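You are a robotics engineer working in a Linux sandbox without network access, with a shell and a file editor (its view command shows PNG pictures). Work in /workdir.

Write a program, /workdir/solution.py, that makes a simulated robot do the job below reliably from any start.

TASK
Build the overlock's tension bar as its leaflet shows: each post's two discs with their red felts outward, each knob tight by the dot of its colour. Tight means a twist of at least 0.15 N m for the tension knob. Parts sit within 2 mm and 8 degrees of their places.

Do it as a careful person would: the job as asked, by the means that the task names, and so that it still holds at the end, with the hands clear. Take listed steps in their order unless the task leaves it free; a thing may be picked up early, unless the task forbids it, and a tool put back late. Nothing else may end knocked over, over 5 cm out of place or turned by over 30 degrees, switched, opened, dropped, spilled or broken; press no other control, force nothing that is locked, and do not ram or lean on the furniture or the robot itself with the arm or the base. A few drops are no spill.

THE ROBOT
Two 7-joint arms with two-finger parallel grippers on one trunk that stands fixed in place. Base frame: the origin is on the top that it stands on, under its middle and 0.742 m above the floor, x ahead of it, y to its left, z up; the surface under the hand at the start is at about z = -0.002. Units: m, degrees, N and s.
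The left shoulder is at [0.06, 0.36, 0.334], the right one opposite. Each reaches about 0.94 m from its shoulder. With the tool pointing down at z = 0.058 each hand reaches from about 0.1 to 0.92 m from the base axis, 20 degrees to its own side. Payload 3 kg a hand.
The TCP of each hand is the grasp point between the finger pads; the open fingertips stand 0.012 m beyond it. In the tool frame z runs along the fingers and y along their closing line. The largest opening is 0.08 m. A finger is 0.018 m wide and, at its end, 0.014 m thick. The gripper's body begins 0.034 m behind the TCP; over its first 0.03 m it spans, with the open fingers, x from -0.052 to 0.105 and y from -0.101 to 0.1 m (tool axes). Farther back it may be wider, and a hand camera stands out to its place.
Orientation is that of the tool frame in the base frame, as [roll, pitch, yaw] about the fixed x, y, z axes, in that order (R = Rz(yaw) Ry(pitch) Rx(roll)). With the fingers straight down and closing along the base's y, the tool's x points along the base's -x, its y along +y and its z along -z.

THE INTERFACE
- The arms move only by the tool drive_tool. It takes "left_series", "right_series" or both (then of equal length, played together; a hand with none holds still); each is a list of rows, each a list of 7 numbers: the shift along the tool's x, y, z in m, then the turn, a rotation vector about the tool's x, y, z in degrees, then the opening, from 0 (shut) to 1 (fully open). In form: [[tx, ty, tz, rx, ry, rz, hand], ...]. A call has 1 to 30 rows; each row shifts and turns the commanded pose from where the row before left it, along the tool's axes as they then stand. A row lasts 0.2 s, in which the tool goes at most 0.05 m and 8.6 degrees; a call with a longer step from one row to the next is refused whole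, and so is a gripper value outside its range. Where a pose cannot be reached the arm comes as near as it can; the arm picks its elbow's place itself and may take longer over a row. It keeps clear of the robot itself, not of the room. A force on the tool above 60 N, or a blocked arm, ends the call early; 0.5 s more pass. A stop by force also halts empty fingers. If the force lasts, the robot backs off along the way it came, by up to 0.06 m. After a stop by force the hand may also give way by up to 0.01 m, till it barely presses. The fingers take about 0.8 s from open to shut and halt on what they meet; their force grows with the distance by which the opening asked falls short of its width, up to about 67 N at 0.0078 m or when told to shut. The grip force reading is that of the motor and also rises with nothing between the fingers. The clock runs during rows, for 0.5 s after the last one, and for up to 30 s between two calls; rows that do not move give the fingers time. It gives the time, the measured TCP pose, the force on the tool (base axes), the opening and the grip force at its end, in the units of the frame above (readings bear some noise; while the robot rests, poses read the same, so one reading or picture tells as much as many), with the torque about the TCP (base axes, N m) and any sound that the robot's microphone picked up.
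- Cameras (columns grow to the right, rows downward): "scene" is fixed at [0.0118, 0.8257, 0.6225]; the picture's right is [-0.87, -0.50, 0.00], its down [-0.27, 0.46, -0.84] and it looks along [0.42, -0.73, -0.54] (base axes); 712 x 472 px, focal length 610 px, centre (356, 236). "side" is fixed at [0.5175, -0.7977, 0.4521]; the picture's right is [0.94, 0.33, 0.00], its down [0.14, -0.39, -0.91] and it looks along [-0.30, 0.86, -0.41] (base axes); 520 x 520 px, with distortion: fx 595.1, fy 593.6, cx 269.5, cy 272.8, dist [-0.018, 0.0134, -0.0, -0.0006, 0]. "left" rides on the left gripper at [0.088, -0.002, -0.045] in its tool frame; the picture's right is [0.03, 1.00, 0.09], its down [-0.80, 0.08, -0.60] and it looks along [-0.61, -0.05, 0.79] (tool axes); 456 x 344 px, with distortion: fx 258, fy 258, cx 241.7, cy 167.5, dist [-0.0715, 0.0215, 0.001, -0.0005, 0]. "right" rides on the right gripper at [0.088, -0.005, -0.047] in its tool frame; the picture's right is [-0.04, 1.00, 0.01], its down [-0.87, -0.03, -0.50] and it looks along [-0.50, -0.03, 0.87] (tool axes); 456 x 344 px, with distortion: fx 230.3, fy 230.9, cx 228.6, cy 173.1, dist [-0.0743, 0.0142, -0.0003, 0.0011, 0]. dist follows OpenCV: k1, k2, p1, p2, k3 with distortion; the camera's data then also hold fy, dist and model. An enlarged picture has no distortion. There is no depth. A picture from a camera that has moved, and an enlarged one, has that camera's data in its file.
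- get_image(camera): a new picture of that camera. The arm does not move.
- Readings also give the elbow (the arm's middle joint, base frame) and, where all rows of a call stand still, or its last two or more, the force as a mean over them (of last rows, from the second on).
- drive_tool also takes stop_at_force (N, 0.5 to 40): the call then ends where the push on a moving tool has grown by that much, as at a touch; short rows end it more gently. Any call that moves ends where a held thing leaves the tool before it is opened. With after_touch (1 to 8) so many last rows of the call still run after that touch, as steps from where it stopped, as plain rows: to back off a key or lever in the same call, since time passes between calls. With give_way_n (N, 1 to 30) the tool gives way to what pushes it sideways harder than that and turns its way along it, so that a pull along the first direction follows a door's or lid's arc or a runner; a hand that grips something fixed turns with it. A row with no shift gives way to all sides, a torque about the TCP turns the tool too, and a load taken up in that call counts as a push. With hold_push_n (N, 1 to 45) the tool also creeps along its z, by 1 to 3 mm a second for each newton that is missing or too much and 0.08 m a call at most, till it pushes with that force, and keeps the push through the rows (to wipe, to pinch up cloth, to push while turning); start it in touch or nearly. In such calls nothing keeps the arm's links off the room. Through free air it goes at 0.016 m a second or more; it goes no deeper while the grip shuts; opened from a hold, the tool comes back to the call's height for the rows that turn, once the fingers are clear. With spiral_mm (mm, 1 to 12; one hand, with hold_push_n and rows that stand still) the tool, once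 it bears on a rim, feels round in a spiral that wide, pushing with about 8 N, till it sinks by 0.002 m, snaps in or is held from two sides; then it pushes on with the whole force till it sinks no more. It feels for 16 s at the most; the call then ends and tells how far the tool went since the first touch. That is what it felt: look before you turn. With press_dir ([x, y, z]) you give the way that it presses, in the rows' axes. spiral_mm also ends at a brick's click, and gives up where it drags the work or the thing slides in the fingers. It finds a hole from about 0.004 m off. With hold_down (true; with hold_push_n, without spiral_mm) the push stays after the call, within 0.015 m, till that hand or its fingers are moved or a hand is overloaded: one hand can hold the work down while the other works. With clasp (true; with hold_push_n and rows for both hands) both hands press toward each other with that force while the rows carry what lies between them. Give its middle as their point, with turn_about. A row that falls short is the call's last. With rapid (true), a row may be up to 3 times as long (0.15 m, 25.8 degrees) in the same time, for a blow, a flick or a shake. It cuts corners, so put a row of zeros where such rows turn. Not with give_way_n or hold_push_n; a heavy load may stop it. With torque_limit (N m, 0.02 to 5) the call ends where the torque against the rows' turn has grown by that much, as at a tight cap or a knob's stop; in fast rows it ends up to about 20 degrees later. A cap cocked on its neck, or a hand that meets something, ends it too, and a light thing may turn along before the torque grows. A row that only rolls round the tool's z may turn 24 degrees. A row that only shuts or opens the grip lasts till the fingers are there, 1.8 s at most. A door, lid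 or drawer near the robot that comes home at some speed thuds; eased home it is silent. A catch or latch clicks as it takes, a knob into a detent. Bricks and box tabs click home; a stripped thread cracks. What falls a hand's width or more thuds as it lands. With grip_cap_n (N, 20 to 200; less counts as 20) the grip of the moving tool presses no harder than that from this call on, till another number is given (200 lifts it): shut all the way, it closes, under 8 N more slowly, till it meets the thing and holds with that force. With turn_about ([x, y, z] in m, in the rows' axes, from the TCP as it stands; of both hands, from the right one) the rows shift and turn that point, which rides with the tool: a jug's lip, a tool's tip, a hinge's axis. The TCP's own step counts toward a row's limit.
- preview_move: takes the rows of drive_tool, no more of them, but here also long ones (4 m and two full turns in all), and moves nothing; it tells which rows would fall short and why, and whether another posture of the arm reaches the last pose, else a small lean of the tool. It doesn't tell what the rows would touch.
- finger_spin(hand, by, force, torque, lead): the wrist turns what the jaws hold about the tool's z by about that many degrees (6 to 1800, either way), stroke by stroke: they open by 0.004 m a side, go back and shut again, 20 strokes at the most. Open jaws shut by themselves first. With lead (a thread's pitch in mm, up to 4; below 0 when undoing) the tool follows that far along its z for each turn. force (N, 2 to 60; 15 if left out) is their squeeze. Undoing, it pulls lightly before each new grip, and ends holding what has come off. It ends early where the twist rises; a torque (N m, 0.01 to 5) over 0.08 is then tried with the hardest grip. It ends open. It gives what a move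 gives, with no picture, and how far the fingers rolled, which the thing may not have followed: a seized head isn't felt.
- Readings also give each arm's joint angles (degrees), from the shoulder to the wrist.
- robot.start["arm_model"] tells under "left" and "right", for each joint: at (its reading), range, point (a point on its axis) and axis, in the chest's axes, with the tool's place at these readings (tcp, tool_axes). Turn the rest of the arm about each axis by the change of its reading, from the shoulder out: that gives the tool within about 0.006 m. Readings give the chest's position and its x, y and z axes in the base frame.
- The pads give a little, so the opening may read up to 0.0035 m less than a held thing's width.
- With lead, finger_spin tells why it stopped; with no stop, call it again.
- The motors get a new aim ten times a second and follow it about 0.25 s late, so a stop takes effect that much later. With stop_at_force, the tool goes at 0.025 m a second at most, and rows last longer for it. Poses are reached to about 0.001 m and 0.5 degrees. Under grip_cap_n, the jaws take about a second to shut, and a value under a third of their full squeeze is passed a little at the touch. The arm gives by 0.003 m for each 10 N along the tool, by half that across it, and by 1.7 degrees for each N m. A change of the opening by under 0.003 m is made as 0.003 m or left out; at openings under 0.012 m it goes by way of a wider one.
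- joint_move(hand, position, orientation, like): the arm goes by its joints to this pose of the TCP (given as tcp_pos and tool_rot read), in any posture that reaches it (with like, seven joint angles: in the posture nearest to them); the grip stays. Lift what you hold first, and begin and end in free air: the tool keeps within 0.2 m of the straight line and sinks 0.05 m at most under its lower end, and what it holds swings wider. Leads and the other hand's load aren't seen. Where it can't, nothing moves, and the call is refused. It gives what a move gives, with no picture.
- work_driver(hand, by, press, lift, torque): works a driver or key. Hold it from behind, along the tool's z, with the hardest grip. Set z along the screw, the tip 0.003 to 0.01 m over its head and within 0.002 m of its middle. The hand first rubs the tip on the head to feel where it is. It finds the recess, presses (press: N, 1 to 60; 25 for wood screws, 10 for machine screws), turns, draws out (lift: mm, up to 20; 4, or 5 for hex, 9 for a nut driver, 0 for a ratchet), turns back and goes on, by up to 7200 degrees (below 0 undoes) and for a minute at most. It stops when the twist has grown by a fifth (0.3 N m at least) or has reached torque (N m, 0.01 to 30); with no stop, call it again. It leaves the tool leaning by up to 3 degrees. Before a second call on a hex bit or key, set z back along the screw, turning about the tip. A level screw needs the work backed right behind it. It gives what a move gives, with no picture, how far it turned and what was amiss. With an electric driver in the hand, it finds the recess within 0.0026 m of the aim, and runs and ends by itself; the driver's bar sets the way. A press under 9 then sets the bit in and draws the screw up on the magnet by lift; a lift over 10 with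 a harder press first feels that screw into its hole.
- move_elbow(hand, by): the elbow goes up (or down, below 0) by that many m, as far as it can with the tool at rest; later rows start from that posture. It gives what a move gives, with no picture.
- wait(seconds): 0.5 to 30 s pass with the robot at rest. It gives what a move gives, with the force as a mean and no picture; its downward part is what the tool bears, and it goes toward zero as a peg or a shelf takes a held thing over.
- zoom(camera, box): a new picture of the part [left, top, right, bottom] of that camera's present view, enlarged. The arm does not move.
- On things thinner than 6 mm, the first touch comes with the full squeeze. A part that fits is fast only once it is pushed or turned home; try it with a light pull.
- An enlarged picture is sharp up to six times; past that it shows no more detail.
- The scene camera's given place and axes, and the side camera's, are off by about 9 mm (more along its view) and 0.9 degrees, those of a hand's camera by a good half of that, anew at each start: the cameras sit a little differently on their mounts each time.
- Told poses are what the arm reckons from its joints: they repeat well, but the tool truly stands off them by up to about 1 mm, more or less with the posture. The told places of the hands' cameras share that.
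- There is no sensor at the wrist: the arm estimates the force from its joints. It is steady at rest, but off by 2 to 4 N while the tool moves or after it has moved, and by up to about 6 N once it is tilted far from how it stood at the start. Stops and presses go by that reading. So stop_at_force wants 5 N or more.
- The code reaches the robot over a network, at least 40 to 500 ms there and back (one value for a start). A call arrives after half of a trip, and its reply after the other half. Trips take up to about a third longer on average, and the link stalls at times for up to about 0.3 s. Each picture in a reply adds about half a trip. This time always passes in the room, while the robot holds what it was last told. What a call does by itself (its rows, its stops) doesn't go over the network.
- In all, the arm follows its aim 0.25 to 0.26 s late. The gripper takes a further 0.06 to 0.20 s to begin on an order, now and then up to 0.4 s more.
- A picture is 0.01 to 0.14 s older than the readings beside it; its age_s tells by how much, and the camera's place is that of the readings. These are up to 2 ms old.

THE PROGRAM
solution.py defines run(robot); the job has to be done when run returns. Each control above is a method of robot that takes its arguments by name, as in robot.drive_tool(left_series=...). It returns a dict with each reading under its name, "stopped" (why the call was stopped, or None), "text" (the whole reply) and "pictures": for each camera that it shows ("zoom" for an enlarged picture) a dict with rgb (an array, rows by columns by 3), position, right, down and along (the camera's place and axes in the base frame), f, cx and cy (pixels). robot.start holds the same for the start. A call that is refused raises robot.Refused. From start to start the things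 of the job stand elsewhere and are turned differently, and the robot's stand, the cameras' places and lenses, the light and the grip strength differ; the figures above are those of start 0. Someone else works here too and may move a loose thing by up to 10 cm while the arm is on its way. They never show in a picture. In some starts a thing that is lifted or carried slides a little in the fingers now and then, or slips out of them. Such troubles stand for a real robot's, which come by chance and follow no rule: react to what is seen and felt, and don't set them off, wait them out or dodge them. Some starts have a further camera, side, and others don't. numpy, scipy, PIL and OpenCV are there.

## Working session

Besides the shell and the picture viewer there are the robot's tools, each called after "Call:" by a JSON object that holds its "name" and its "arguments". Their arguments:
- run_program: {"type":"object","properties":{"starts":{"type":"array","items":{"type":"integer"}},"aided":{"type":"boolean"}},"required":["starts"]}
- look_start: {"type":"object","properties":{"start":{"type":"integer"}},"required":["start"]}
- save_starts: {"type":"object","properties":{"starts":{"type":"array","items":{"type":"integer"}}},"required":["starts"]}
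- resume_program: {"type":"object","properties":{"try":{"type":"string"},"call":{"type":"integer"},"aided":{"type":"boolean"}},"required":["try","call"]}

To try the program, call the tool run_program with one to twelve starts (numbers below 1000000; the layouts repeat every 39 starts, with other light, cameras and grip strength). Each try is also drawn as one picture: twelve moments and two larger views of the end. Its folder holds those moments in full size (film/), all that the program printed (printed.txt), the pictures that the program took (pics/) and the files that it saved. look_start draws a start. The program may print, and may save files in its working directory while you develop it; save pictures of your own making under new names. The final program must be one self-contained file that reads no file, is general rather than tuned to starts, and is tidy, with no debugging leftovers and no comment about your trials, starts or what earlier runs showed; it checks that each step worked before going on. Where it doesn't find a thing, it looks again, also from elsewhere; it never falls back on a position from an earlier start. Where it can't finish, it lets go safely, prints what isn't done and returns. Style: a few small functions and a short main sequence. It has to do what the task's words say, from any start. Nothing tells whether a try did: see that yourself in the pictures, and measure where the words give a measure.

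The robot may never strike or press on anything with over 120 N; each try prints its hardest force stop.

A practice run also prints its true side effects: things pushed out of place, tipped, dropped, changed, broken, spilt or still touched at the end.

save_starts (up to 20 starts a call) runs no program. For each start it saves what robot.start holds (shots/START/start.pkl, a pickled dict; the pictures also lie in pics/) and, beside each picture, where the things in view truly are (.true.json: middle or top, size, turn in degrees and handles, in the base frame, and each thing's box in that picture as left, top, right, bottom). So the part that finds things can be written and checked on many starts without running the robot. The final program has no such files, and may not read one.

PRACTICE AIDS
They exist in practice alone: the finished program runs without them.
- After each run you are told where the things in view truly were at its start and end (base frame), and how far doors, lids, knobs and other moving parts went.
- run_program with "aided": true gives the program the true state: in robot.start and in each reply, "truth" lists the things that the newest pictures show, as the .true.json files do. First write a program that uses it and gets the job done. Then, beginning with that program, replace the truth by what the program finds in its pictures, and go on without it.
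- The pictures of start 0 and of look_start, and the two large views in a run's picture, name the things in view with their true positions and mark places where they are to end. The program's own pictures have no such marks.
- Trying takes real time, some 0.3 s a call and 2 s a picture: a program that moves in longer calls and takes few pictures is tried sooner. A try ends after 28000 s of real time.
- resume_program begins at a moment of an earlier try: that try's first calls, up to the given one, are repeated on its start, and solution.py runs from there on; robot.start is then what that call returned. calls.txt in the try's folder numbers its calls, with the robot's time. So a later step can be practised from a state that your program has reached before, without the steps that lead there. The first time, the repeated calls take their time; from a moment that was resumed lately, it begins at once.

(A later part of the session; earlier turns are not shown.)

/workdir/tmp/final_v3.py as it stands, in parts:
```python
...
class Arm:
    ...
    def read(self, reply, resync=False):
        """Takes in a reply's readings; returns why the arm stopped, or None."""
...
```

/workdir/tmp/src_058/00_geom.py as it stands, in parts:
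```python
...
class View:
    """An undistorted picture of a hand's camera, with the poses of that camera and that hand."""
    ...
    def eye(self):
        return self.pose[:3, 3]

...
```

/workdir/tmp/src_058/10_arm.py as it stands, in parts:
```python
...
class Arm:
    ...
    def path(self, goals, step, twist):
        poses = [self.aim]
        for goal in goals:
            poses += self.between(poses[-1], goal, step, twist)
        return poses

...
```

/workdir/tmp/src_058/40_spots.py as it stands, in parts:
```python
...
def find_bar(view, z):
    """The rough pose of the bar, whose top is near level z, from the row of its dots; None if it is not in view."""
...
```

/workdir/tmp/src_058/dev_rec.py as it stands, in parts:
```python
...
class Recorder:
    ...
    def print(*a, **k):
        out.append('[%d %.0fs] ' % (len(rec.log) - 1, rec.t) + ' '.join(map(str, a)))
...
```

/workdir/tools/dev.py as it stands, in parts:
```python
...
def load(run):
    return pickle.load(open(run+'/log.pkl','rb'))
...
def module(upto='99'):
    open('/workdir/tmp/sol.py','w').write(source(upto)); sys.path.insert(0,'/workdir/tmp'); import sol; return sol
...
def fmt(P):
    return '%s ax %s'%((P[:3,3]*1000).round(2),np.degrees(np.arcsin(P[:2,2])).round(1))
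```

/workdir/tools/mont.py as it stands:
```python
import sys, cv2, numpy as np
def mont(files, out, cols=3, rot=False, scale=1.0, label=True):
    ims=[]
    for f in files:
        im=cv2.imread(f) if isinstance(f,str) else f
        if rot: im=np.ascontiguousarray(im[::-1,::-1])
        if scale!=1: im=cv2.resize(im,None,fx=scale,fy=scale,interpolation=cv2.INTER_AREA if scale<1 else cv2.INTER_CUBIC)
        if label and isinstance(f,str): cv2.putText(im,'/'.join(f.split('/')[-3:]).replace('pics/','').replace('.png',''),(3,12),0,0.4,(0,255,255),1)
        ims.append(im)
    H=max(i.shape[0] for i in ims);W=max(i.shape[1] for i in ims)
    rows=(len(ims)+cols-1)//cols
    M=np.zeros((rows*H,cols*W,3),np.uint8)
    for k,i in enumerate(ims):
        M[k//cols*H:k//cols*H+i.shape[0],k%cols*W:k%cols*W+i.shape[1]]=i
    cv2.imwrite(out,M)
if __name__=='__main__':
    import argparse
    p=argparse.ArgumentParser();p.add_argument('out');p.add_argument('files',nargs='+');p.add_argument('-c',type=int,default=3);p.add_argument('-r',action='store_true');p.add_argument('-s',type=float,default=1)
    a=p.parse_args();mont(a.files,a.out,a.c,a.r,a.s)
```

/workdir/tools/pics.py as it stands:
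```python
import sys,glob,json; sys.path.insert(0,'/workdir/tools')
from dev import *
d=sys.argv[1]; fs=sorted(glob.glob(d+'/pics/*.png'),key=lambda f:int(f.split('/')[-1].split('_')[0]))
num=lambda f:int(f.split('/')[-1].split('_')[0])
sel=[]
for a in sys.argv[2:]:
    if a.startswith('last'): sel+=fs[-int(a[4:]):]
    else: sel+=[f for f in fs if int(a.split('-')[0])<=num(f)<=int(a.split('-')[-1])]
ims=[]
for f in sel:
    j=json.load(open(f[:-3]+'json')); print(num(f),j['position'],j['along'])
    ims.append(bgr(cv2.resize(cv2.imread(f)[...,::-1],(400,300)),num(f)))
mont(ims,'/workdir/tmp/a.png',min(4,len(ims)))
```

View /workdir/runs/060_start1028/film.png

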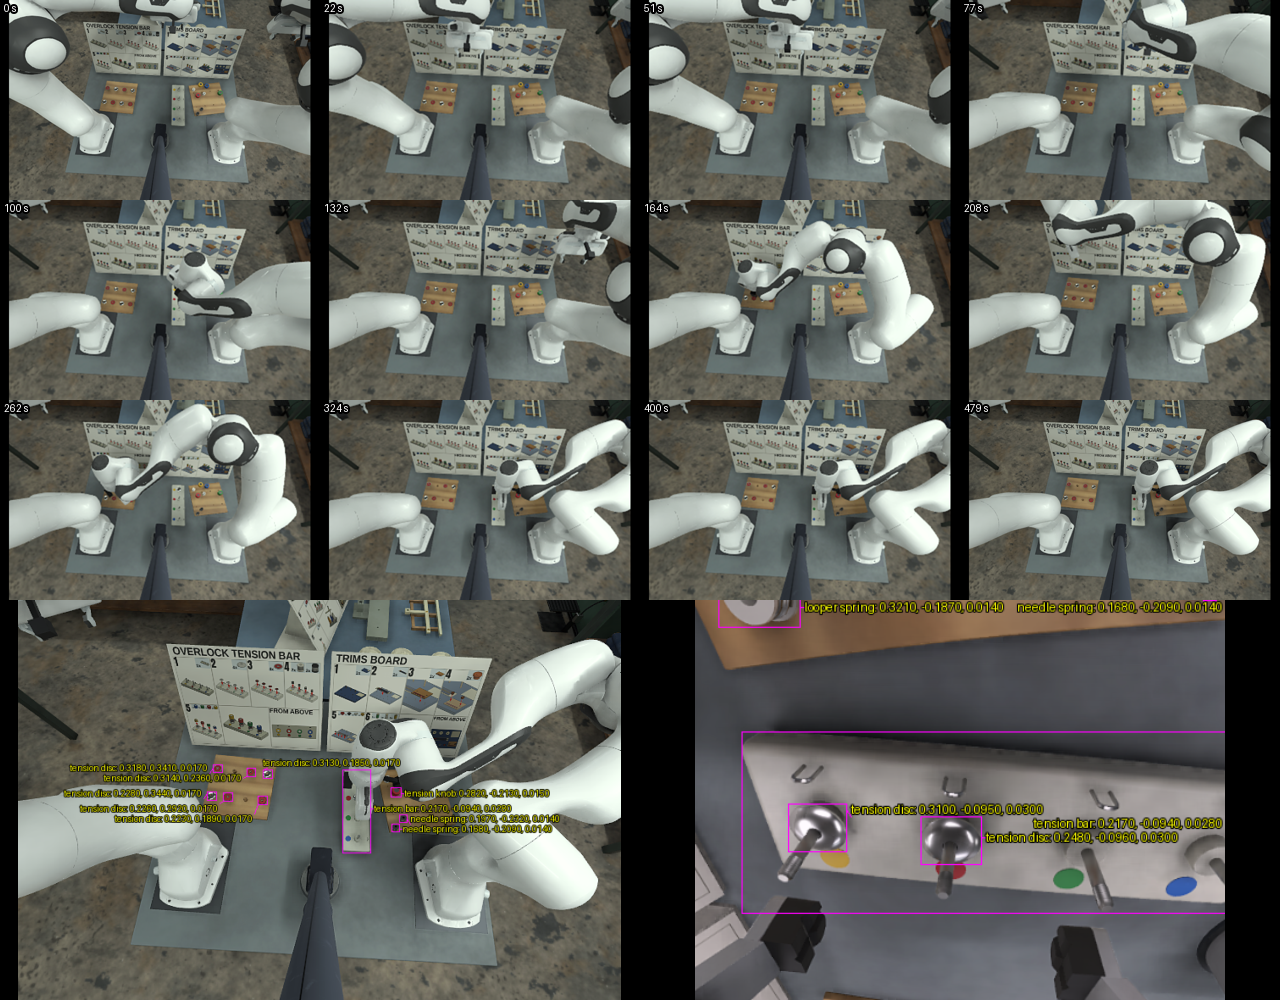

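```bash
cd /workdir && cat src/40_spots.py
```

```text
# ---------------------------------------------------------------- finding the things in pictures

WORK_AREA = np.stack(np.mgrid[80:640, -620:620], -1) * MM
HUES, LEAST_CHROMA = np.array([50, 358, 140, 218]), (0.6, 0.4, 0.2, 0.3)


def spots(view, z, radii, least):
    """Middles of round things with one of these radii (mm) near a level, the plainest first."""
    places = np.dstack([WORK_AREA, np.full(WORK_AREA.shape[:2], z)])
    pixels = view.project(places)
    logs = sample(view.logs, pixels)
    grain = ((cv2.Sobel(logs, -1, 0, 1) + 1j * cv2.Sobel(logs, -1, 1, 0)) ** 2).sum(2)
    grain *= view.shows(pixels) / (abs(grain) + 0.02)
    offsets = np.arange(-18, 19)[:, None] + 1j * np.arange(-18, 19)
    roundness = 0
    for radius in radii:
        band = np.exp(-(abs(offsets) - radius) ** 2 / 4)
        kernel = band / band.sum() * np.exp(2j * np.angle(offsets))
        roundness = np.maximum(roundness, cv2.filter2D(grain.real, -1, kernel.real) + cv2.filter2D(grain.imag, -1, kernel.imag))
    peaks = (roundness == ndimage.maximum_filter(roundness, 25)) & (roundness > least)
    found = places[peaks][np.argsort(-roundness[peaks])]
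    return found[view.sees(found)]


def bare_places(view, z):
    """Places on a level in the middle of the table, with how much the colour varies about each."""
    places = np.mgrid[200:420:30, -240:241:30, 0:1].reshape(3, -1).T * MM + UP * z
    places = places[view.sees(places)]
    patch = np.mgrid[-24:25:1.5, -24:25:1.5, 0:1].reshape(3, -1).T * MM
    return places, np.ptp(sample(view.logs, view.project(places[:, None] + patch)), axis=1).max(1)


def colour_at(view, placed, radii, z=0.0, percent=50):
    """The log colour along circles (mm) about the z axis of a pose."""
    points = np.stack([ring(radius, z)[:, 0] for radius in radii]) * MM
    return np.percentile(sample(view.logs, view.project(apply(placed, points))), percent, axis=(0, 1))


def chroma(colours):
    """Hue and saturation of log colours, as complex numbers."""
    return colours @ np.exp(2j * np.pi * np.arange(3) / 3)


def likeness(colour):
    """How strongly a log colour, taken against white, shows each of the four paints (0 to 1)."""
    return np.exp(-(wrap(np.angle(chroma(colour), deg=True) - HUES) / 30) ** 2) * min(abs(chroma(colour)) / 0.35, 1)


def find_bar(view, z):
    """The rough pose of the bar, whose top is near level z, from the row of its dots; None if it is not in view."""
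    places = spots(view, z, [8], 0.3)[:40]
    paints = np.array([likeness(colour_at(view, pose(place=p), [2, 4]) - colour_at(view, pose(place=p), [12.5], percent=65)) for p in places])
    most, row = 2.2, None
    for a, b in itertools.permutations(places, 2):
        if abs(length(b - a) - 62 * MM) < 8 * MM:
            gaps = length(places - (a + np.outer([-1, 0, 1, 2], b - a))[:, None])
            votes = paints[gaps.argmin(1), range(4)] * (gaps.min(1) < 5 * MM)
            if votes.sum() > most:
                most, row = votes.sum(), np.polyfit(DOTS[:, 0], places[gaps.argmin(1)], 1, w=votes)
    if row is None:
        return None
    along, middle = row
    return pose(turn(UP * bearing_of(along)), view.eye + (middle - view.eye) / length(along)) @ pose(place=-DOTS.mean(0))


def stereo_points(a, b):
    """The places of the features that two views share."""
    sift = cv2.SIFT_create(contrastThreshold=0.015)
    (keys_a, looks_a), (keys_b, looks_b) = (sift.detectAndCompute(cv2.cvtColor(v.rgb, cv2.COLOR_RGB2GRAY), None) for v in (a, b))
    if not keys_a or not keys_b:
        return np.zeros((0, 3))
    pairs = cv2.BFMatcher(crossCheck=True).match(looks_a, looks_b)
    rays_a, rays_b = a.rays([keys_a[m.queryIdx].pt for m in pairs]), b.rays([keys_b[m.trainIdx].pt for m in pairs])
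    normals = np.cross(rays_a, rays_b)
    depths = (np.cross(b.eye - a.eye, rays_b) * normals).sum(1) / np.maximum(length(normals) ** 2, 1e-9)
    meet = (abs(unit(normals) @ (b.eye - a.eye)) < 3 * MM) & (depths > 0.15) & (depths < 0.9)
    return (a.eye + rays_a * depths[:, None])[meet]


def find_leaflets(views, table):
    """The plane (normal and offset) of the leaflets, which lean back by 30 degrees; None if the views don't show it."""
    points = np.concatenate([stereo_points(a, b) for a, b in zip(views, views[1:])])
    points = points[(points[:, 2] > table + 0.03) & (points[:, 0] > 0.3)]
    most, plane = 15, None
    for bearing in np.arange(-30, 30, 0.5):
        normal = turn(UP * bearing) @ turn([0, -60, 0]) @ UP
        offsets = points @ normal
        votes = np.exp(-((offsets[:, None] - offsets) / (3 * MM)) ** 2).sum(1)
        if votes.max(initial=0) > most:
            most, plane = votes.max(), (normal, offsets[votes.argmax()])
    return plane


@dataclass(eq=False)
class Part:
    shape: Round
    kind: str
    pose: np.ndarray
    score: float

    @property
    def place(self):
        return self.pose[:3, 3]

    @property
    def axis(self):
        return self.pose[:3, 2] if angle_between(self.pose[:3, 2], UP) > 6 else UP

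    def twins(self, parts):
        """Those of some sightings that are at this part's place."""
        return [other for other in parts if length((other.place - self.place)[:2]) < 14 * MM]


def spring_kind(view, placed):
    """Light and shade play on a spring's colourless cap, but the wall of its bore stays black or light."""
    eye = apply(inverse(placed), view.eye)
    slant, cap = angle_between(eye, UP), colour_at(view, placed, [5, 6, 7], 8) - view.arm.white
    if slant > 65:
        return "spring"
    if abs(chroma(cap)) > 0.22:
        return None
    if slant < 12:
        return "black spring" if cap.mean() < -0.7 else "spring"
    wall = colour_at(view, placed @ pose(place=unit(eye * [1, 1, 0]) * -1.8 * MM), [0.4, 0.8], 8) - view.arm.white
    return "white spring" if wall.mean() > -1.35 else "black spring"


def kind_of(view, shape, placed):
    """Names a part by its colour, as far as the view tells it; None if the colour doesn't suit its shape."""
    if shape is SPRING:
        return spring_kind(view, placed)
    if shape in (FELT_UP, DOME_UP):
        red = likeness(colour_at(view, placed, [7.5, 9, 10.5], 2, 35) - view.arm.white)[1] > 0.4
        return "disc" if red == (shape is FELT_UP) else None
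    points = apply(placed, np.stack([ring(10.5, z)[:, 0] for z in (8, 0)]) * MM)
    colours = sample(view.logs, view.project(points)).reshape(-1, 3) - view.arm.white
    vivid = colours[np.argsort(abs(chroma(colours)))[len(colours) * 4 // 5]]
    rim = colour_at(view, placed, [12], 9) - view.arm.white if shape is KNOB.flipped else vivid
    paint = likeness(vivid).argmax()
    return f"{COLOURS[paint]} knob" if likeness(rim)[paint] > 0.35 and abs(chroma(vivid)) > LEAST_CHROMA[paint] else None


def tilted(tilt, count):
    return [turn(UP * bearing) @ turn([0, tilt, 0]) for bearing in np.arange(count) * 360 / count]


UPRIGHT = [(shape, np.eye(3)) for shape in (FELT_UP, DOME_UP, SPRING, KNOB, KNOB.flipped)]
TOPPLED = ([(shape, axes) for shape, _ in UPRIGHT for axes in tilted(17, 6) + tilted(35, 12)]
           + [(shape, axes) for shape in (SPRING, KNOB) for axes in tilted(90, 25)])


def identify(view, place):
    """The part near a place that explains a view best, however it lies; None if there is none."""
    def promise(guess):
        shape, placed = guess[0], pose(guess[1], place)
        outline = apply(placed, shape.outline(view, placed)[0])[::2]
        return best_shift(view, outline, 10 * MM, 0.8 * MM)[1] if len(outline) > 15 else 0

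    def explain(shape, axes, play):
        placed, score = catch(shape, pose(axes, place), view, [5, 5, 6, play, play, play], 11 * MM, depths=(0,))
        return Part(shape, kind_of(view, shape, placed), placed, score)

    parts = [explain(*guess, 2) for guess in UPRIGHT]
    if not any(part.kind and part.score > 0.8 for part in parts):
        parts += [explain(*guess, 8) for guess in sorted(TOPPLED, key=promise)[-8:]]
    parts = [part for part in parts if part.kind and part.score > part.shape.least]
    return max(parts, key=lambda part: part.score + 0.05 * (part.axis is UP), default=None)
```

```bash
cd /workdir && python3 tools/pics.py runs/060_start1029 74 75 80 83 86 21 27 35 && cat > solution.py <<'E'
def run(robot):
    s = robot.start
    print(s['right_joint angles'], s['right_elbow'], s['right_tcp_pos'], s['right_tool_rot'])
    print(s['text'][:900])
    print(s.get('arm_model', {}).get('right', {}).get('range'))
E
```

```text
74 [0.3002, -0.0799, 0.3709] [0.0865, -0.0276, -0.9958]
75 [0.3002, -0.0799, 0.3709] [0.0868, -0.0276, -0.9958]
80 [0.2498, -0.1016, 0.1894] [0.3362, 0.4225, -0.8418]
83 [0.2165, 0.0012, 0.1888] [0.4768, -0.257, -0.8406]
86 [0.357, -0.0867, 0.1893] [-0.3602, 0.4009, -0.8423]
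21 [0.2486, 0.0518, 0.2257] [0.2857, -0.4384, -0.8521]
27 [0.2065, -0.053, 0.2252] [0.4754, 0.2037, -0.8559]
35 [0.3592, 0.0282, 0.2248] [-0.382, -0.3575, -0.8522]
```

View /workdir/tmp/a.png

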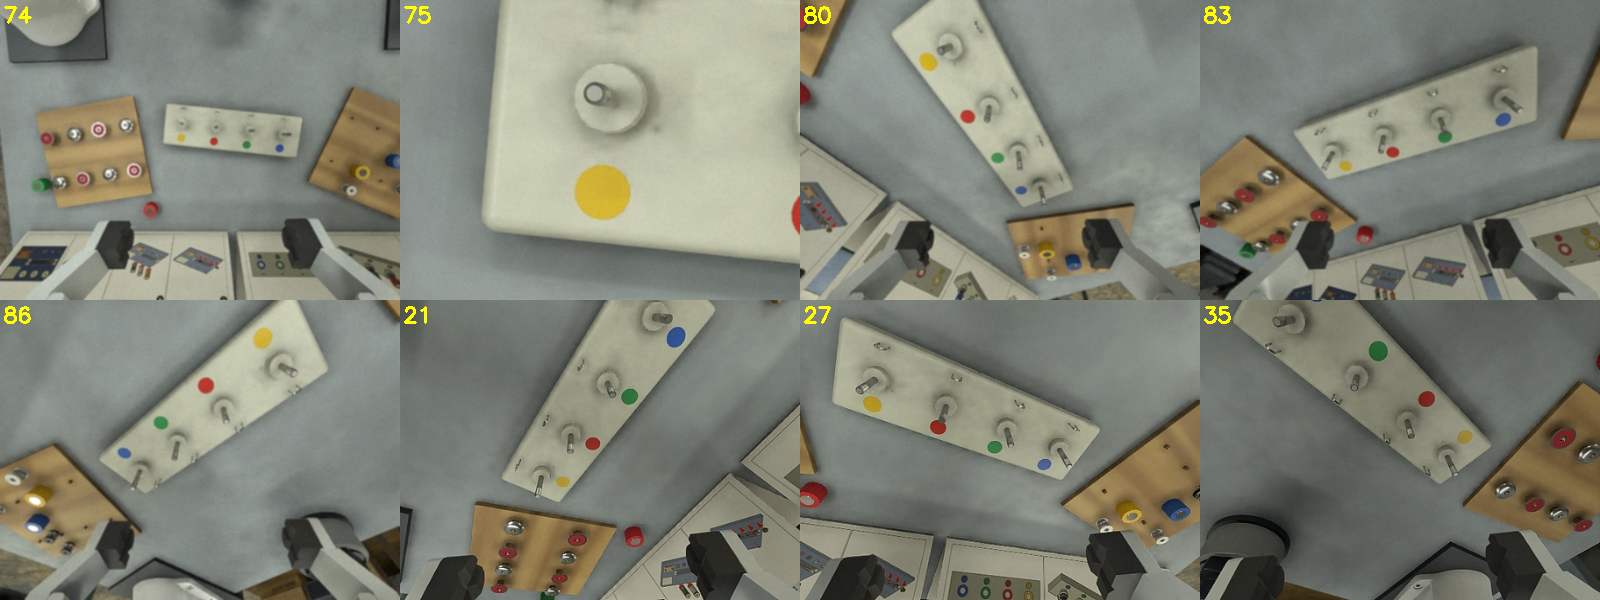

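Call:
{"name": "resume_program", "arguments": {"try": "060_start1028", "call": 201}}

```text
start 1028: the program ran to its end; ended at 309 s after 0 calls; force stops 0; side effects: none; picture: runs/061_start1028/film.png
truly, at the start (base frame, m): tension bar middle [0.217, -0.094, 0.028], turned -179.0 degrees; tension disc middle [0.203, 0.346, 0.017], turned 71.0 degrees; tension disc middle [0.293, 0.343, 0.017], turned -81.0 degrees; needle spring middle [0.168, -0.209, 0.014], turned -138.0 degrees; tension disc middle [0.291, 0.291, 0.017], turned -107.0 degrees; tension disc middle [0.201, 0.294, 0.017], turned -103.0 degrees; needle spring middle [0.197, -0.232, 0.014], turned -74.0 degrees; tension disc middle [0.199, 0.242, 0.017], turned 77.0 degrees; tension disc middle [0.289, 0.238, 0.017], turned -64.0 degrees; looper spring middle [0.321, -0.187, 0.014], turned 151.0 degrees; tension disc middle [0.288, 0.187, 0.017], turned -96.0 degrees; tension disc middle [0.197, 0.19, 0.017], turned -95.0 degrees; looper spring middle [0.297, -0.25, 0.014], turned 11.0 degrees; tension knob middle [0.356, -0.23, 0.015], turned 40.0 degrees; tension knob middle [0.282, -0.213, 0.015], turned -133.0 degrees; tension knob middle [0.309, -0.349, 0.015], turned 134.0 degrees
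truly, at the end (base frame, m): tension bar middle [0.217, -0.094, 0.028], turned -179.0 degrees; tension disc middle [0.228, 0.344, 0.017], turned 70.0 degrees; tension disc middle [0.318, 0.341, 0.017], turned -82.0 degrees; needle spring middle [0.168, -0.209, 0.014], turned -138.0 degrees; tension disc middle [0.31, -0.095, 0.03], turned -137.0 degrees; tension disc middle [0.226, 0.292, 0.017], turned -104.0 degrees; needle spring middle [0.197, -0.232, 0.014], turned -74.0 degrees; tension disc middle [0.248, -0.096, 0.03], turned 22.0 degrees; tension disc middle [0.314, 0.236, 0.017], turned -64.0 degrees; looper spring middle [0.321, -0.187, 0.014], turned 151.0 degrees; tension disc middle [0.313, 0.185, 0.017], turned -96.0 degrees; tension disc middle [0.223, 0.189, 0.017], turned -95.0 degrees; looper spring middle [0.297, -0.25, 0.014], turned 11.0 degrees; tension knob middle [0.356, -0.23, 0.015], turned 40.0 degrees; tension knob middle [0.282, -0.213, 0.015], turned -133.0 degrees; tension knob middle [0.309, -0.349, 0.015], turned 134.0 degrees
[-50.7, 64.5, 82.4, 161.2, -88.3, 63.8, 17.5] [0.307, -0.5319, 0.4601] [0.2485, -0.0972, 0.0834] [-179.9, -0.4, -89.1]
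t: 308.5
left_tcp_pos: [0.4222, 0.5525, 0.4186]
left_tool_rot: [179.9, -0.4, -151.7]
left_wrist_force: [1.1, 2.1, 0.8]
left_wrist_torque: [-0.25, 0.25, -0.17]
left_finger_gap: 0.0801
left_gripper_force: 0.0
left_joint angles: [-2.5, -28.9, -21.2, 132.5, -10.5, 75.4, 9.7]
left_elbow: [-0.0261, 0.3861, 0.6482]
right_tcp_pos: [0.2485, -0.0972, 0.0834]
right_tool_rot: [-179.9, -0.4, -89.1]
right_wrist_force: [-1.8, -0.7, -1.5]
right_wrist_torque: [0.05, -0.22, -0.02]
right_finger_gap: 0.043
right_gripper_force: 0.0
right_joint angles: [-50.7, 64.5, 82.4, 161.2, -88.3, 63.8, 17.5]
right_elbow: [0.307, -0.5319, 0.4601]
right hand out of reach, approached as far as the arm can: row 1 (row 1: the arm would meet the robot's body; short by 0.008 m and 0.0 degrees)
right joints allow a turn about the tool's z of: [100.0, -220.0]
chest position: [-0.0001, 0.0001, 0.334]
chest axes: [[1.0, 0.0, 0.0],
[[-164.0, 164.0], [-99.0, 99.0], [-164.0, 164.0], [6.0, 174.0], [-164.0, 164.0], [-33.0, 179.0], [-209.0, 119.0]]
```

```bash
cd /workdir && cat tools/dev.py | head -60; cat runs/060_start1029/pics/000_right.json | tr -d '\n ' | cut -c1-600; echo; cat runs/060_start1029/pics/080_zoom.json | tr -d '\n ' | cut -c1-600; echo
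cat > solution.py <<'E'
def run(robot):
    def show(s): print(s['right_joint angles'], s['right_elbow'], s['right_tcp_pos'], s['right_tool_rot'], s['stopped'], [l for l in s['text'].split('\n') if not l.startswith(('left_','right_','chest'))])
    for i in range(2): show(robot.move_elbow(hand='right', by=0.3))
    show(robot.drive_tool(right_series=[[0,0,-0.01,0,0,0,0.5]]*4))
E
```

```text
import sys, glob, pickle, re, cv2, numpy as np
sys.path.insert(0,'/workdir/tools')
from mont import mont
np.set_printoptions(precision=3,suppress=True,linewidth=200)
def load(run):
    return pickle.load(open(run+'/log.pkl','rb'))
def pic(entry,cam='zoom'):
    p=entry[2]['pictures'][cam]; return dict(p,rgb=cv2.imdecode(np.frombuffer(p['rgb'],np.uint8),1))
def start_of(log):
    s=dict(log[0][2]); s['pictures']={k:pic(log[0],k) for k in s['pictures']}; return s
class Stub:
    def __init__(s,log): s.start=start_of(log)
def bgr(im,text=None):
    im=np.ascontiguousarray(im[:,:,::-1]); im=cv2.resize(im,(456,344)) if abs(im.shape[0]-344)>20 and text=='fit' else im
    if text: cv2.putText(im,str(text),(3,22),0,0.7,(0,255,255),2)
    return im
def source(upto='99'):
    return ''.join(open(f).read() for f in sorted(glob.glob('/workdir/src/[0-9]*.py')) if f.split('/')[-1][:2]<=upto)
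def module(upto='99'):
    open('/workdir/tmp/sol.py','w').write(source(upto)); sys.path.insert(0,'/workdir/tmp'); import sol; return sol
CAL0={'left':[0.314,-0.074,-0.589,-4.036,-0.079,-5.451,237.184,22.64,19.263,81.303],'right':[-0.101,0.384,-0.291,1.997,2.343,-4.327,236.893,22.243,19.324,81.015]}
def draw(v,pts,im=None,col=(0,255,0),k=1):
    if im is None: im=cv2.resize(bgr(v.rgb),None,fx=k,fy=k,interpolation=cv2.INTER_CUBIC)
    for p in v.project(pts).reshape(-1,2):
        if np.abs(p).max()<5000: cv2.circle(im,tuple(np.int32(((p+0.5)*k-0.5)*16)),12,col,-1,cv2.LINE_AA,4)
    return im
class FakeArm:
    def __init__(s,log,side,C=np.eye(4)):
        import sol
        s.log,s.side=log,side
        e=[e for e in log if side in e[2].get('pictures',{})][0]
        s.mount=sol.inverse(s.tool(0))@sol.told_pose(e[2]['pictures'][side]); s.camera=s.mount@C
    def reading(s,i):
        while 'left_tcp_pos' not in s.log[i][2]: i-=1
        return s.log[i][2]
    def tool(s,i):
        import sol
        r=s.reading(i); return sol.pose(sol.Rotation.from_euler('xyz',r[s.side+'_tool_rot'],degrees=True).as_matrix(),r[s.side+'_tcp_pos'])
    def view(s,i):
        import sol
        s.gap=s.reading(i)[s.side+'_finger_gap']; return sol.View(pic(s.log[i]),s)
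def cal(x):
    import sol
    x=np.array(x); return sol.pose(sol.turn(x[:3]),x[3:6]*0.001)
def fmt(P):
    return '%s ax %s'%((P[:3,3]*1000).round(2),np.degrees(np.arcsin(P[:2,2])).round(1))
{"position":[0.5827,-0.1504,0.3437],"right":[0.0358,0.9992,-0.0137],"down":[0.842,-0.0227,0.539],"along":[0.5384,-0.0308,-0.8422],"f":254.4,"cx":228.1,"cy":172.0,"fy":254.4,"dist":[-0.0811,0.0098,-0.0002,0.0003,0],"model":"radial","age_s":0.029}

{"position":[0.2498,-0.1016,0.1894],"right":[-0.7946,0.607,-0.0126],"down":[0.5057,0.6731,0.5397],"along":[0.3362,0.4225,-0.8418],"f":228.2,"cx":228.4,"cy":173.1,"age_s":0.035}
```

Call:
{"name": "resume_program", "arguments": {"try": "060_start1028", "call": 201}}

```text
start 1028: the program ran to its end; ended at 313 s after 3 calls; force stops 0; side effects: none; picture: runs/062_start1028/film.png
truly, at the start (base frame, m): tension bar middle [0.217, -0.094, 0.028], turned -179.0 degrees; tension disc middle [0.203, 0.346, 0.017], turned 71.0 degrees; tension disc middle [0.293, 0.343, 0.017], turned -81.0 degrees; needle spring middle [0.168, -0.209, 0.014], turned -138.0 degrees; tension disc middle [0.291, 0.291, 0.017], turned -107.0 degrees; tension disc middle [0.201, 0.294, 0.017], turned -103.0 degrees; needle spring middle [0.197, -0.232, 0.014], turned -74.0 degrees; tension disc middle [0.199, 0.242, 0.017], turned 77.0 degrees; tension disc middle [0.289, 0.238, 0.017], turned -64.0 degrees; looper spring middle [0.321, -0.187, 0.014], turned 151.0 degrees; tension disc middle [0.288, 0.187, 0.017], turned -96.0 degrees; tension disc middle [0.197, 0.19, 0.017], turned -95.0 degrees; looper spring middle [0.297, -0.25, 0.014], turned 11.0 degrees; tension knob middle [0.356, -0.23, 0.015], turned 40.0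 degrees; tension knob middle [0.282, -0.213, 0.015], turned -133.0 degrees; tension knob middle [0.309, -0.349, 0.015], turned 134.0 degrees
truly, at the end (base frame, m): tension bar middle [0.217, -0.094, 0.028], turned -179.0 degrees; tension disc middle [0.228, 0.344, 0.017], turned 70.0 degrees; tension disc middle [0.318, 0.341, 0.017], turned -82.0 degrees; needle spring middle [0.168, -0.209, 0.014], turned -138.0 degrees; tension disc middle [0.31, -0.095, 0.03], turned -137.0 degrees; tension disc middle [0.226, 0.292, 0.017], turned -104.0 degrees; needle spring middle [0.197, -0.232, 0.014], turned -74.0 degrees; tension disc middle [0.248, -0.096, 0.03], turned 22.0 degrees; tension disc middle [0.314, 0.236, 0.017], turned -64.0 degrees; looper spring middle [0.321, -0.187, 0.014], turned 151.0 degrees; tension disc middle [0.313, 0.185, 0.017], turned -96.0 degrees; tension disc middle [0.223, 0.189, 0.017], turned -95.0 degrees; looper spring middle [0.297, -0.25, 0.014], turned 11.0 degrees; tension knob middle [0.356, -0.23, 0.015], turned 40.0 degrees; tension knob middle [0.282, -0.213, 0.015], turned -133.0 degrees; tension knob middle [0.309, -0.349, 0.015], turned 134.0 degrees
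[-50.7, 64.5, 82.4, 161.2, -88.3, 63.8, 17.5] [0.307, -0.5319, 0.4601] [0.2485, -0.0972, 0.0834] [-179.9, -0.4, -89.1] None ['t: 309.7', 'right hand out of reach, approached as far as the arm can: row 1', 'head pan, tilt: [4.3, 70.0]']
[-50.7, 64.5, 82.4, 161.2, -88.3, 63.8, 17.5] [0.307, -0.5319, 0.4601] [0.2485, -0.0972, 0.0834] [-179.9, -0.4, -89.1] None ['t: 310.9', 'right hand out of reach, approached as far as the arm can: row 1', 'head pan, tilt: [4.3, 70.0]']
[-50.7, 64.5, 82.4, 161.2, -88.3, 63.8, 17.5] [0.307, -0.5319, 0.4601] [0.2485, -0.0972, 0.0834] [-179.9, -0.4, -89.1] None ['t: 312.4', "right hand out of reach, approached as far as the arm can: row 1 (row 1: the arm would meet the robot's body; short by 0.01 m and 0.0 degrees)", "right joints allow a turn about the tool's z of: [100.0, -220.0]", 'head pan, tilt: [4.3, 70.0]']
```

```bash
cd /workdir && cat > solution.py <<'E'
import numpy as np
from scipy.spatial.transform import Rotation
def run(robot):
    def show(s): print(s['right_joint angles'], s['right_tcp_pos'], s['stopped'], [l[:130] for l in s['text'].split('\n') if 'reach' in l])
    s = robot.start
    R = Rotation.from_euler('xyz', s['right_tool_rot'], degrees=True).as_matrix()
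    out = np.array([0.1885, 0.263, 0]); out /= np.linalg.norm(out); up = np.array([0,0,1.]); tan = np.cross(up, out)
    for n, d in dict(out=out, outup=out+up, outup3=out+3*up, inn=-out, tan=tan, ntan=-tan, down=-up).items():
        t = robot.preview_move(right_series=[[*(R.T @ d * 0.01), 0,0,0,0.5]]*2)['text']; print(n, 'X' if 'fall short' in t else 'ok', end='; ')
    try: show(robot.joint_move(hand='right', position=list(np.add(s['right_tcp_pos'], [0,0,0.05])), orientation=s['right_tool_rot'], like=[-40, 55, 82, 160, -80, 60, 17]))
    except robot.Refused as e: print('REF', str(e)[:200])
    show(robot.drive_tool(right_series=[[*(R.T @ (out+up) * 0.01), 0,0,0,0.5]]*3))
    for i in range(2): show(robot.move_elbow(hand='right', by=0.3))
E
cat > tmp/fb.py <<'E'
import sys,json; sys.path.insert(0,'/workdir/tools')
from dev import *
sol=module(); from sol import *
class A: gap=0.08; mount=np.eye(4); camera=np.eye(4)
def view(f):
    j=json.load(open(f+'.json')); j['rgb']=cv2.imread(f+'.png')[...,::-1].copy(); return View(j,A)
if __name__=='__main__':
  for n in (14,21,74,80,83,86):
    v=view('runs/060_start1029/pics/%03d_zoom'%n)
    for z in (0.022,0,-0.02):
        r=find_bar(v,z); print(n,v.f,z,None if r is None else fmt(r))
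E
python3 tmp/fb.py; for n in 075 076 077 078; do cat runs/060_start1029/pics/${n}_zoom.json | tr -d '\n ' | grep -o '"f".*'; done
```

```text
14 262.8 0.022 [290.36 -25.83  19.29] ax [0. 0.]
14 262.8 0 [290.13 -26.03  17.82] ax [0. 0.]
14 262.8 -0.02 [290.13 -25.8   18.86] ax [0. 0.]
21 262.8 0.022 [294.3  -16.2   16.03] ax [0. 0.]
21 262.8 0 [294.51 -16.68  15.08] ax [0. 0.]
21 262.8 -0.02 None
74 228.2 0.022 [295.2  -29.84  -8.14] ax [0. 0.]
74 228.2 0 [295.1  -30.29  -6.85] ax [0. 0.]
74 228.2 -0.02 [295.06 -29.91  -8.07] ax [0. 0.]
80 228.2 0.022 None
80 228.2 0 [307.74 -22.62  -7.01] ax [0. 0.]
80 228.2 -0.02 [307.23 -22.99  -6.65] ax [0. 0.]
83 228.2 0.022 None
83 228.2 0 [303.48 -33.24  -5.54] ax [0. 0.]
83 228.2 -0.02 [303.4  -33.79  -5.78] ax [0. 0.]
86 228.2 0.022 None
86 228.2 0 [296.74 -17.93  -5.73] ax [0. 0.]
86 228.2 -0.02 [296.69 -17.83  -5.67] ax [0. 0.]
"f":1514.6,"cx":375.3,"cy":313.7,"age_s":0.051}
"f":1518.1,"cx":112.9,"cy":286.3,"age_s":0.055}
"f":1498.8,"cx":-146.5,"cy":257.6,"age_s":0.026}
"f":1456.6,"cx":-390.3,"cy":228.8,"age_s":0.04}
```

Call:
{"name": "resume_program", "arguments": {"try": "060_start1028", "call": 201}}

```text
start 1028: the program ran to its end; ended at 317 s after 11 calls; force stops 0; side effects: none; picture: runs/063_start1028/film.png
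truly, at the start (base frame, m): tension bar middle [0.217, -0.094, 0.028], turned -179.0 degrees; tension disc middle [0.203, 0.346, 0.017], turned 71.0 degrees; tension disc middle [0.293, 0.343, 0.017], turned -81.0 degrees; needle spring middle [0.168, -0.209, 0.014], turned -138.0 degrees; tension disc middle [0.291, 0.291, 0.017], turned -107.0 degrees; tension disc middle [0.201, 0.294, 0.017], turned -103.0 degrees; needle spring middle [0.197, -0.232, 0.014], turned -74.0 degrees; tension disc middle [0.199, 0.242, 0.017], turned 77.0 degrees; tension disc middle [0.289, 0.238, 0.017], turned -64.0 degrees; looper spring middle [0.321, -0.187, 0.014], turned 151.0 degrees; tension disc middle [0.288, 0.187, 0.017], turned -96.0 degrees; tension disc middle [0.197, 0.19, 0.017], turned -95.0 degrees; looper spring middle [0.297, -0.25, 0.014], turned 11.0 degrees; tension knob middle [0.356, -0.23, 0.015], turned 40.0 degrees; tension knob middle [0.282, -0.213, 0.015], turned -133.0 degrees; tension knob middle [0.309, -0.349, 0.015], turned 134.0 degrees
truly, at the end (base frame, m): tension bar middle [0.217, -0.094, 0.028], turned -179.0 degrees; tension disc middle [0.228, 0.344, 0.017], turned 70.0 degrees; tension disc middle [0.318, 0.341, 0.017], turned -82.0 degrees; needle spring middle [0.168, -0.209, 0.014], turned -138.0 degrees; tension disc middle [0.31, -0.095, 0.03], turned -137.0 degrees; tension disc middle [0.226, 0.292, 0.017], turned -104.0 degrees; needle spring middle [0.197, -0.232, 0.014], turned -74.0 degrees; tension disc middle [0.248, -0.096, 0.03], turned 22.0 degrees; tension disc middle [0.314, 0.236, 0.017], turned -64.0 degrees; looper spring middle [0.321, -0.187, 0.014], turned 151.0 degrees; tension disc middle [0.313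, 0.185, 0.017], turned -96.0 degrees; tension disc middle [0.223, 0.189, 0.017], turned -95.0 degrees; looper spring middle [0.297, -0.25, 0.014], turned 11.0 degrees; tension knob middle [0.356, -0.23, 0.015], turned 40.0 degrees; tension knob middle [0.282, -0.213, 0.015], turned -133.0 degrees; tension knob middle [0.309, -0.349, 0.015], turned 134.0 degrees
out ok; outup ok; outup3 ok; inn X; tan ok; ntan ok; down ok; REF it found no way there; nothing moved
[-48.4, 65.4, 87.7, 157.0, -81.9, 67.0, 15.5] [0.2656, -0.0726, 0.1128] None []
[-56.2, 12.1, 103.0, 162.9, -31.9, 23.3, -14.1] [0.2655, -0.0727, 0.1128] None ['right hand out of reach, approached as far as the arm can: row 1']
[-67.6, 7.6, 117.1, 163.8, -20.1, 21.1, -22.4] [0.2654, -0.0726, 0.1129] None ['right hand out of reach, approached as far as the arm can: row 1']
```

```bash
cd /workdir && cp tmp/final_v3.py solution.py && cat > tmp/calstat.py <<'E'
import glob,re,numpy as np
np.set_printoptions(precision=1,suppress=True,linewidth=200)
seen={}
for f in sorted(glob.glob('runs/0[3-9]*/out.txt')):
    L=open(f).read().split('\n'); fi=None
    for l in L:
        if 'fingers [' in l: fi=[float(x) for x in re.findall(r'-?\d+\.\d*',l.split('fingers')[1])]
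        if '] CAL' in l and fi:
            side=l.split()[3]; c=[float(x) for x in re.findall(r'-?\d+\.\d*',l.split('CAL')[1])]
            seen[(f.split('start')[1].split('/')[0],side)]=c[:6]+fi[:3]+[fi[-1]]
a=np.array(list(seen.values())); print(len(a)); print('std',a.std(0)); print('min',a.min(0)); print('max',a.max(0))
print(np.sort(a[:,2])[[0,1,2,3,4,-5,-4,-3,-2,-1]], np.polyfit(a[:,2],a[:,8],1), np.sort(a[:,9])[:6]*100)
E
python3 tmp/calstat.py
cat > tmp/swivel.py <<'E'
import sys; sys.path.insert(0,'/workdir/tools')
from dev import *
from scipy.spatial.transform import Rotation
def swivel(r,side):
    s=1 if side=='left' else -1
    sh=np.array([0.06,0.36*s,0.334]); R=Rotation.from_euler('xyz',r[side+'_tool_rot'],degrees=True).as_matrix()
    w=np.array(r[side+'_tcp_pos'])-0.21*R[:,2]-sh; e=np.array(r[side+'_elbow'])-sh
    w/=np.linalg.norm(w); n=np.cross([0,0,1],w); n/=np.linalg.norm(n); u=np.cross(w,n)
    return np.degrees(np.arctan2(e@n,e@u))*s
if __name__=='__main__':
  for d in sorted(sum([glob.glob('runs/%s*'%a) for a in sys.argv[1:]],[])):
    try: log=load(d)
    except Exception: continue
    out=[]
    for side in ('left','right'):
        S=[(swivel(e[2],side),e[2][side+'_joint angles']) for e in log if 'left_tcp_pos' in e[2] and e[2][side+'_joint angles'][4]>-110 and e[2][side+'_tcp_pos'][2]<0.1]
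        if S: m=max(S,key=lambda t:abs(t[0])); out.append('%4.0f %s'%(m[0],np.int32(m[1][:5]).tolist()))
    print(d[5:],*out)
E
python3 tmp/swivel.py 054 055
```

```text
138
std [2.8 3.  6.1 0.3 0.3 0.3 0.2 0.3 1.  0.1]
min [ -6.8  -7.8 -16.5  -0.9  -0.9  -1.3  -0.3  -0.6  -3.1   0.7]
max [ 7.5  9.5 15.6  0.9  0.7  0.6  0.9  0.9  3.5  1. ]
[-16.5 -15.7 -13.1 -10.7  -9.9  12.   13.   15.1  15.1  15.6] [-0.   0.1] [73. 75. 75. 75. 75. 75.]
054_start11  -53 [84, 90, -47, 28, -6]   68 [-33, 66, 77, 141, -84]
054_start14   87 [163, -88, -102, 129, -96]   42 [35, 62, 41, 85, -48]
054_start16   29 [7, 35, 41, 132, -51]  -24 [100, 30, -37, 140, 51]
054_start2   17 [34, 38, 40, 138, 47]   53 [42, 73, 48, 68, -55]
054_start20   34 [48, 64, 31, 74, -36]   32 [45, 58, 31, 85, -37]
054_start22   12 [55, 60, 5, 79, -103]   54 [36, 69, 51, 81, -59]
054_start25   29 [41, 42, 31, 122, -104]   32 [29, 51, 33, 102, -42]
054_start4   13 [53, 38, 14, 117, -107]   69 [-34, 69, 75, 133, -53]
055_start157   31 [-9, 30, 58, 147, -60]   -9 [51, 28, -12, 137, 22]
055_start159    0 [40, 7, 1, 158, -1]   30 [14, 34, 49, 136, -54]
055_start161   40 [-4, 42, 57, 133, -63]   41 [4, 46, 53, 118, -55]
055_start162   40 [-1, 44, 55, 125, -58]   32 [27, 49, 35, 106, -44]
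055_start164   29 [33, 46, 33, 109, -41]   42 [41, 64, 42, 86, -25]
055_start168   18 [57, 55, 17, 84, -21]  -14 [92, 24, -26, 138, 28]
055_start169   32 [-2, 31, 57, 147, -64]   42 [30, 58, 43, 91, -49]
055_start171   39 [10, 45, 49, 125, -60]   22 [0, 23, 48, 145, -45]
055_start173   28 [51, 59, 28, 82, -21]   18 [36, 28, 31, 132, -33]
055_start175   36 [3, 37, 57, 140, -63]   40 [46, 66, 38, 75, -32]
```

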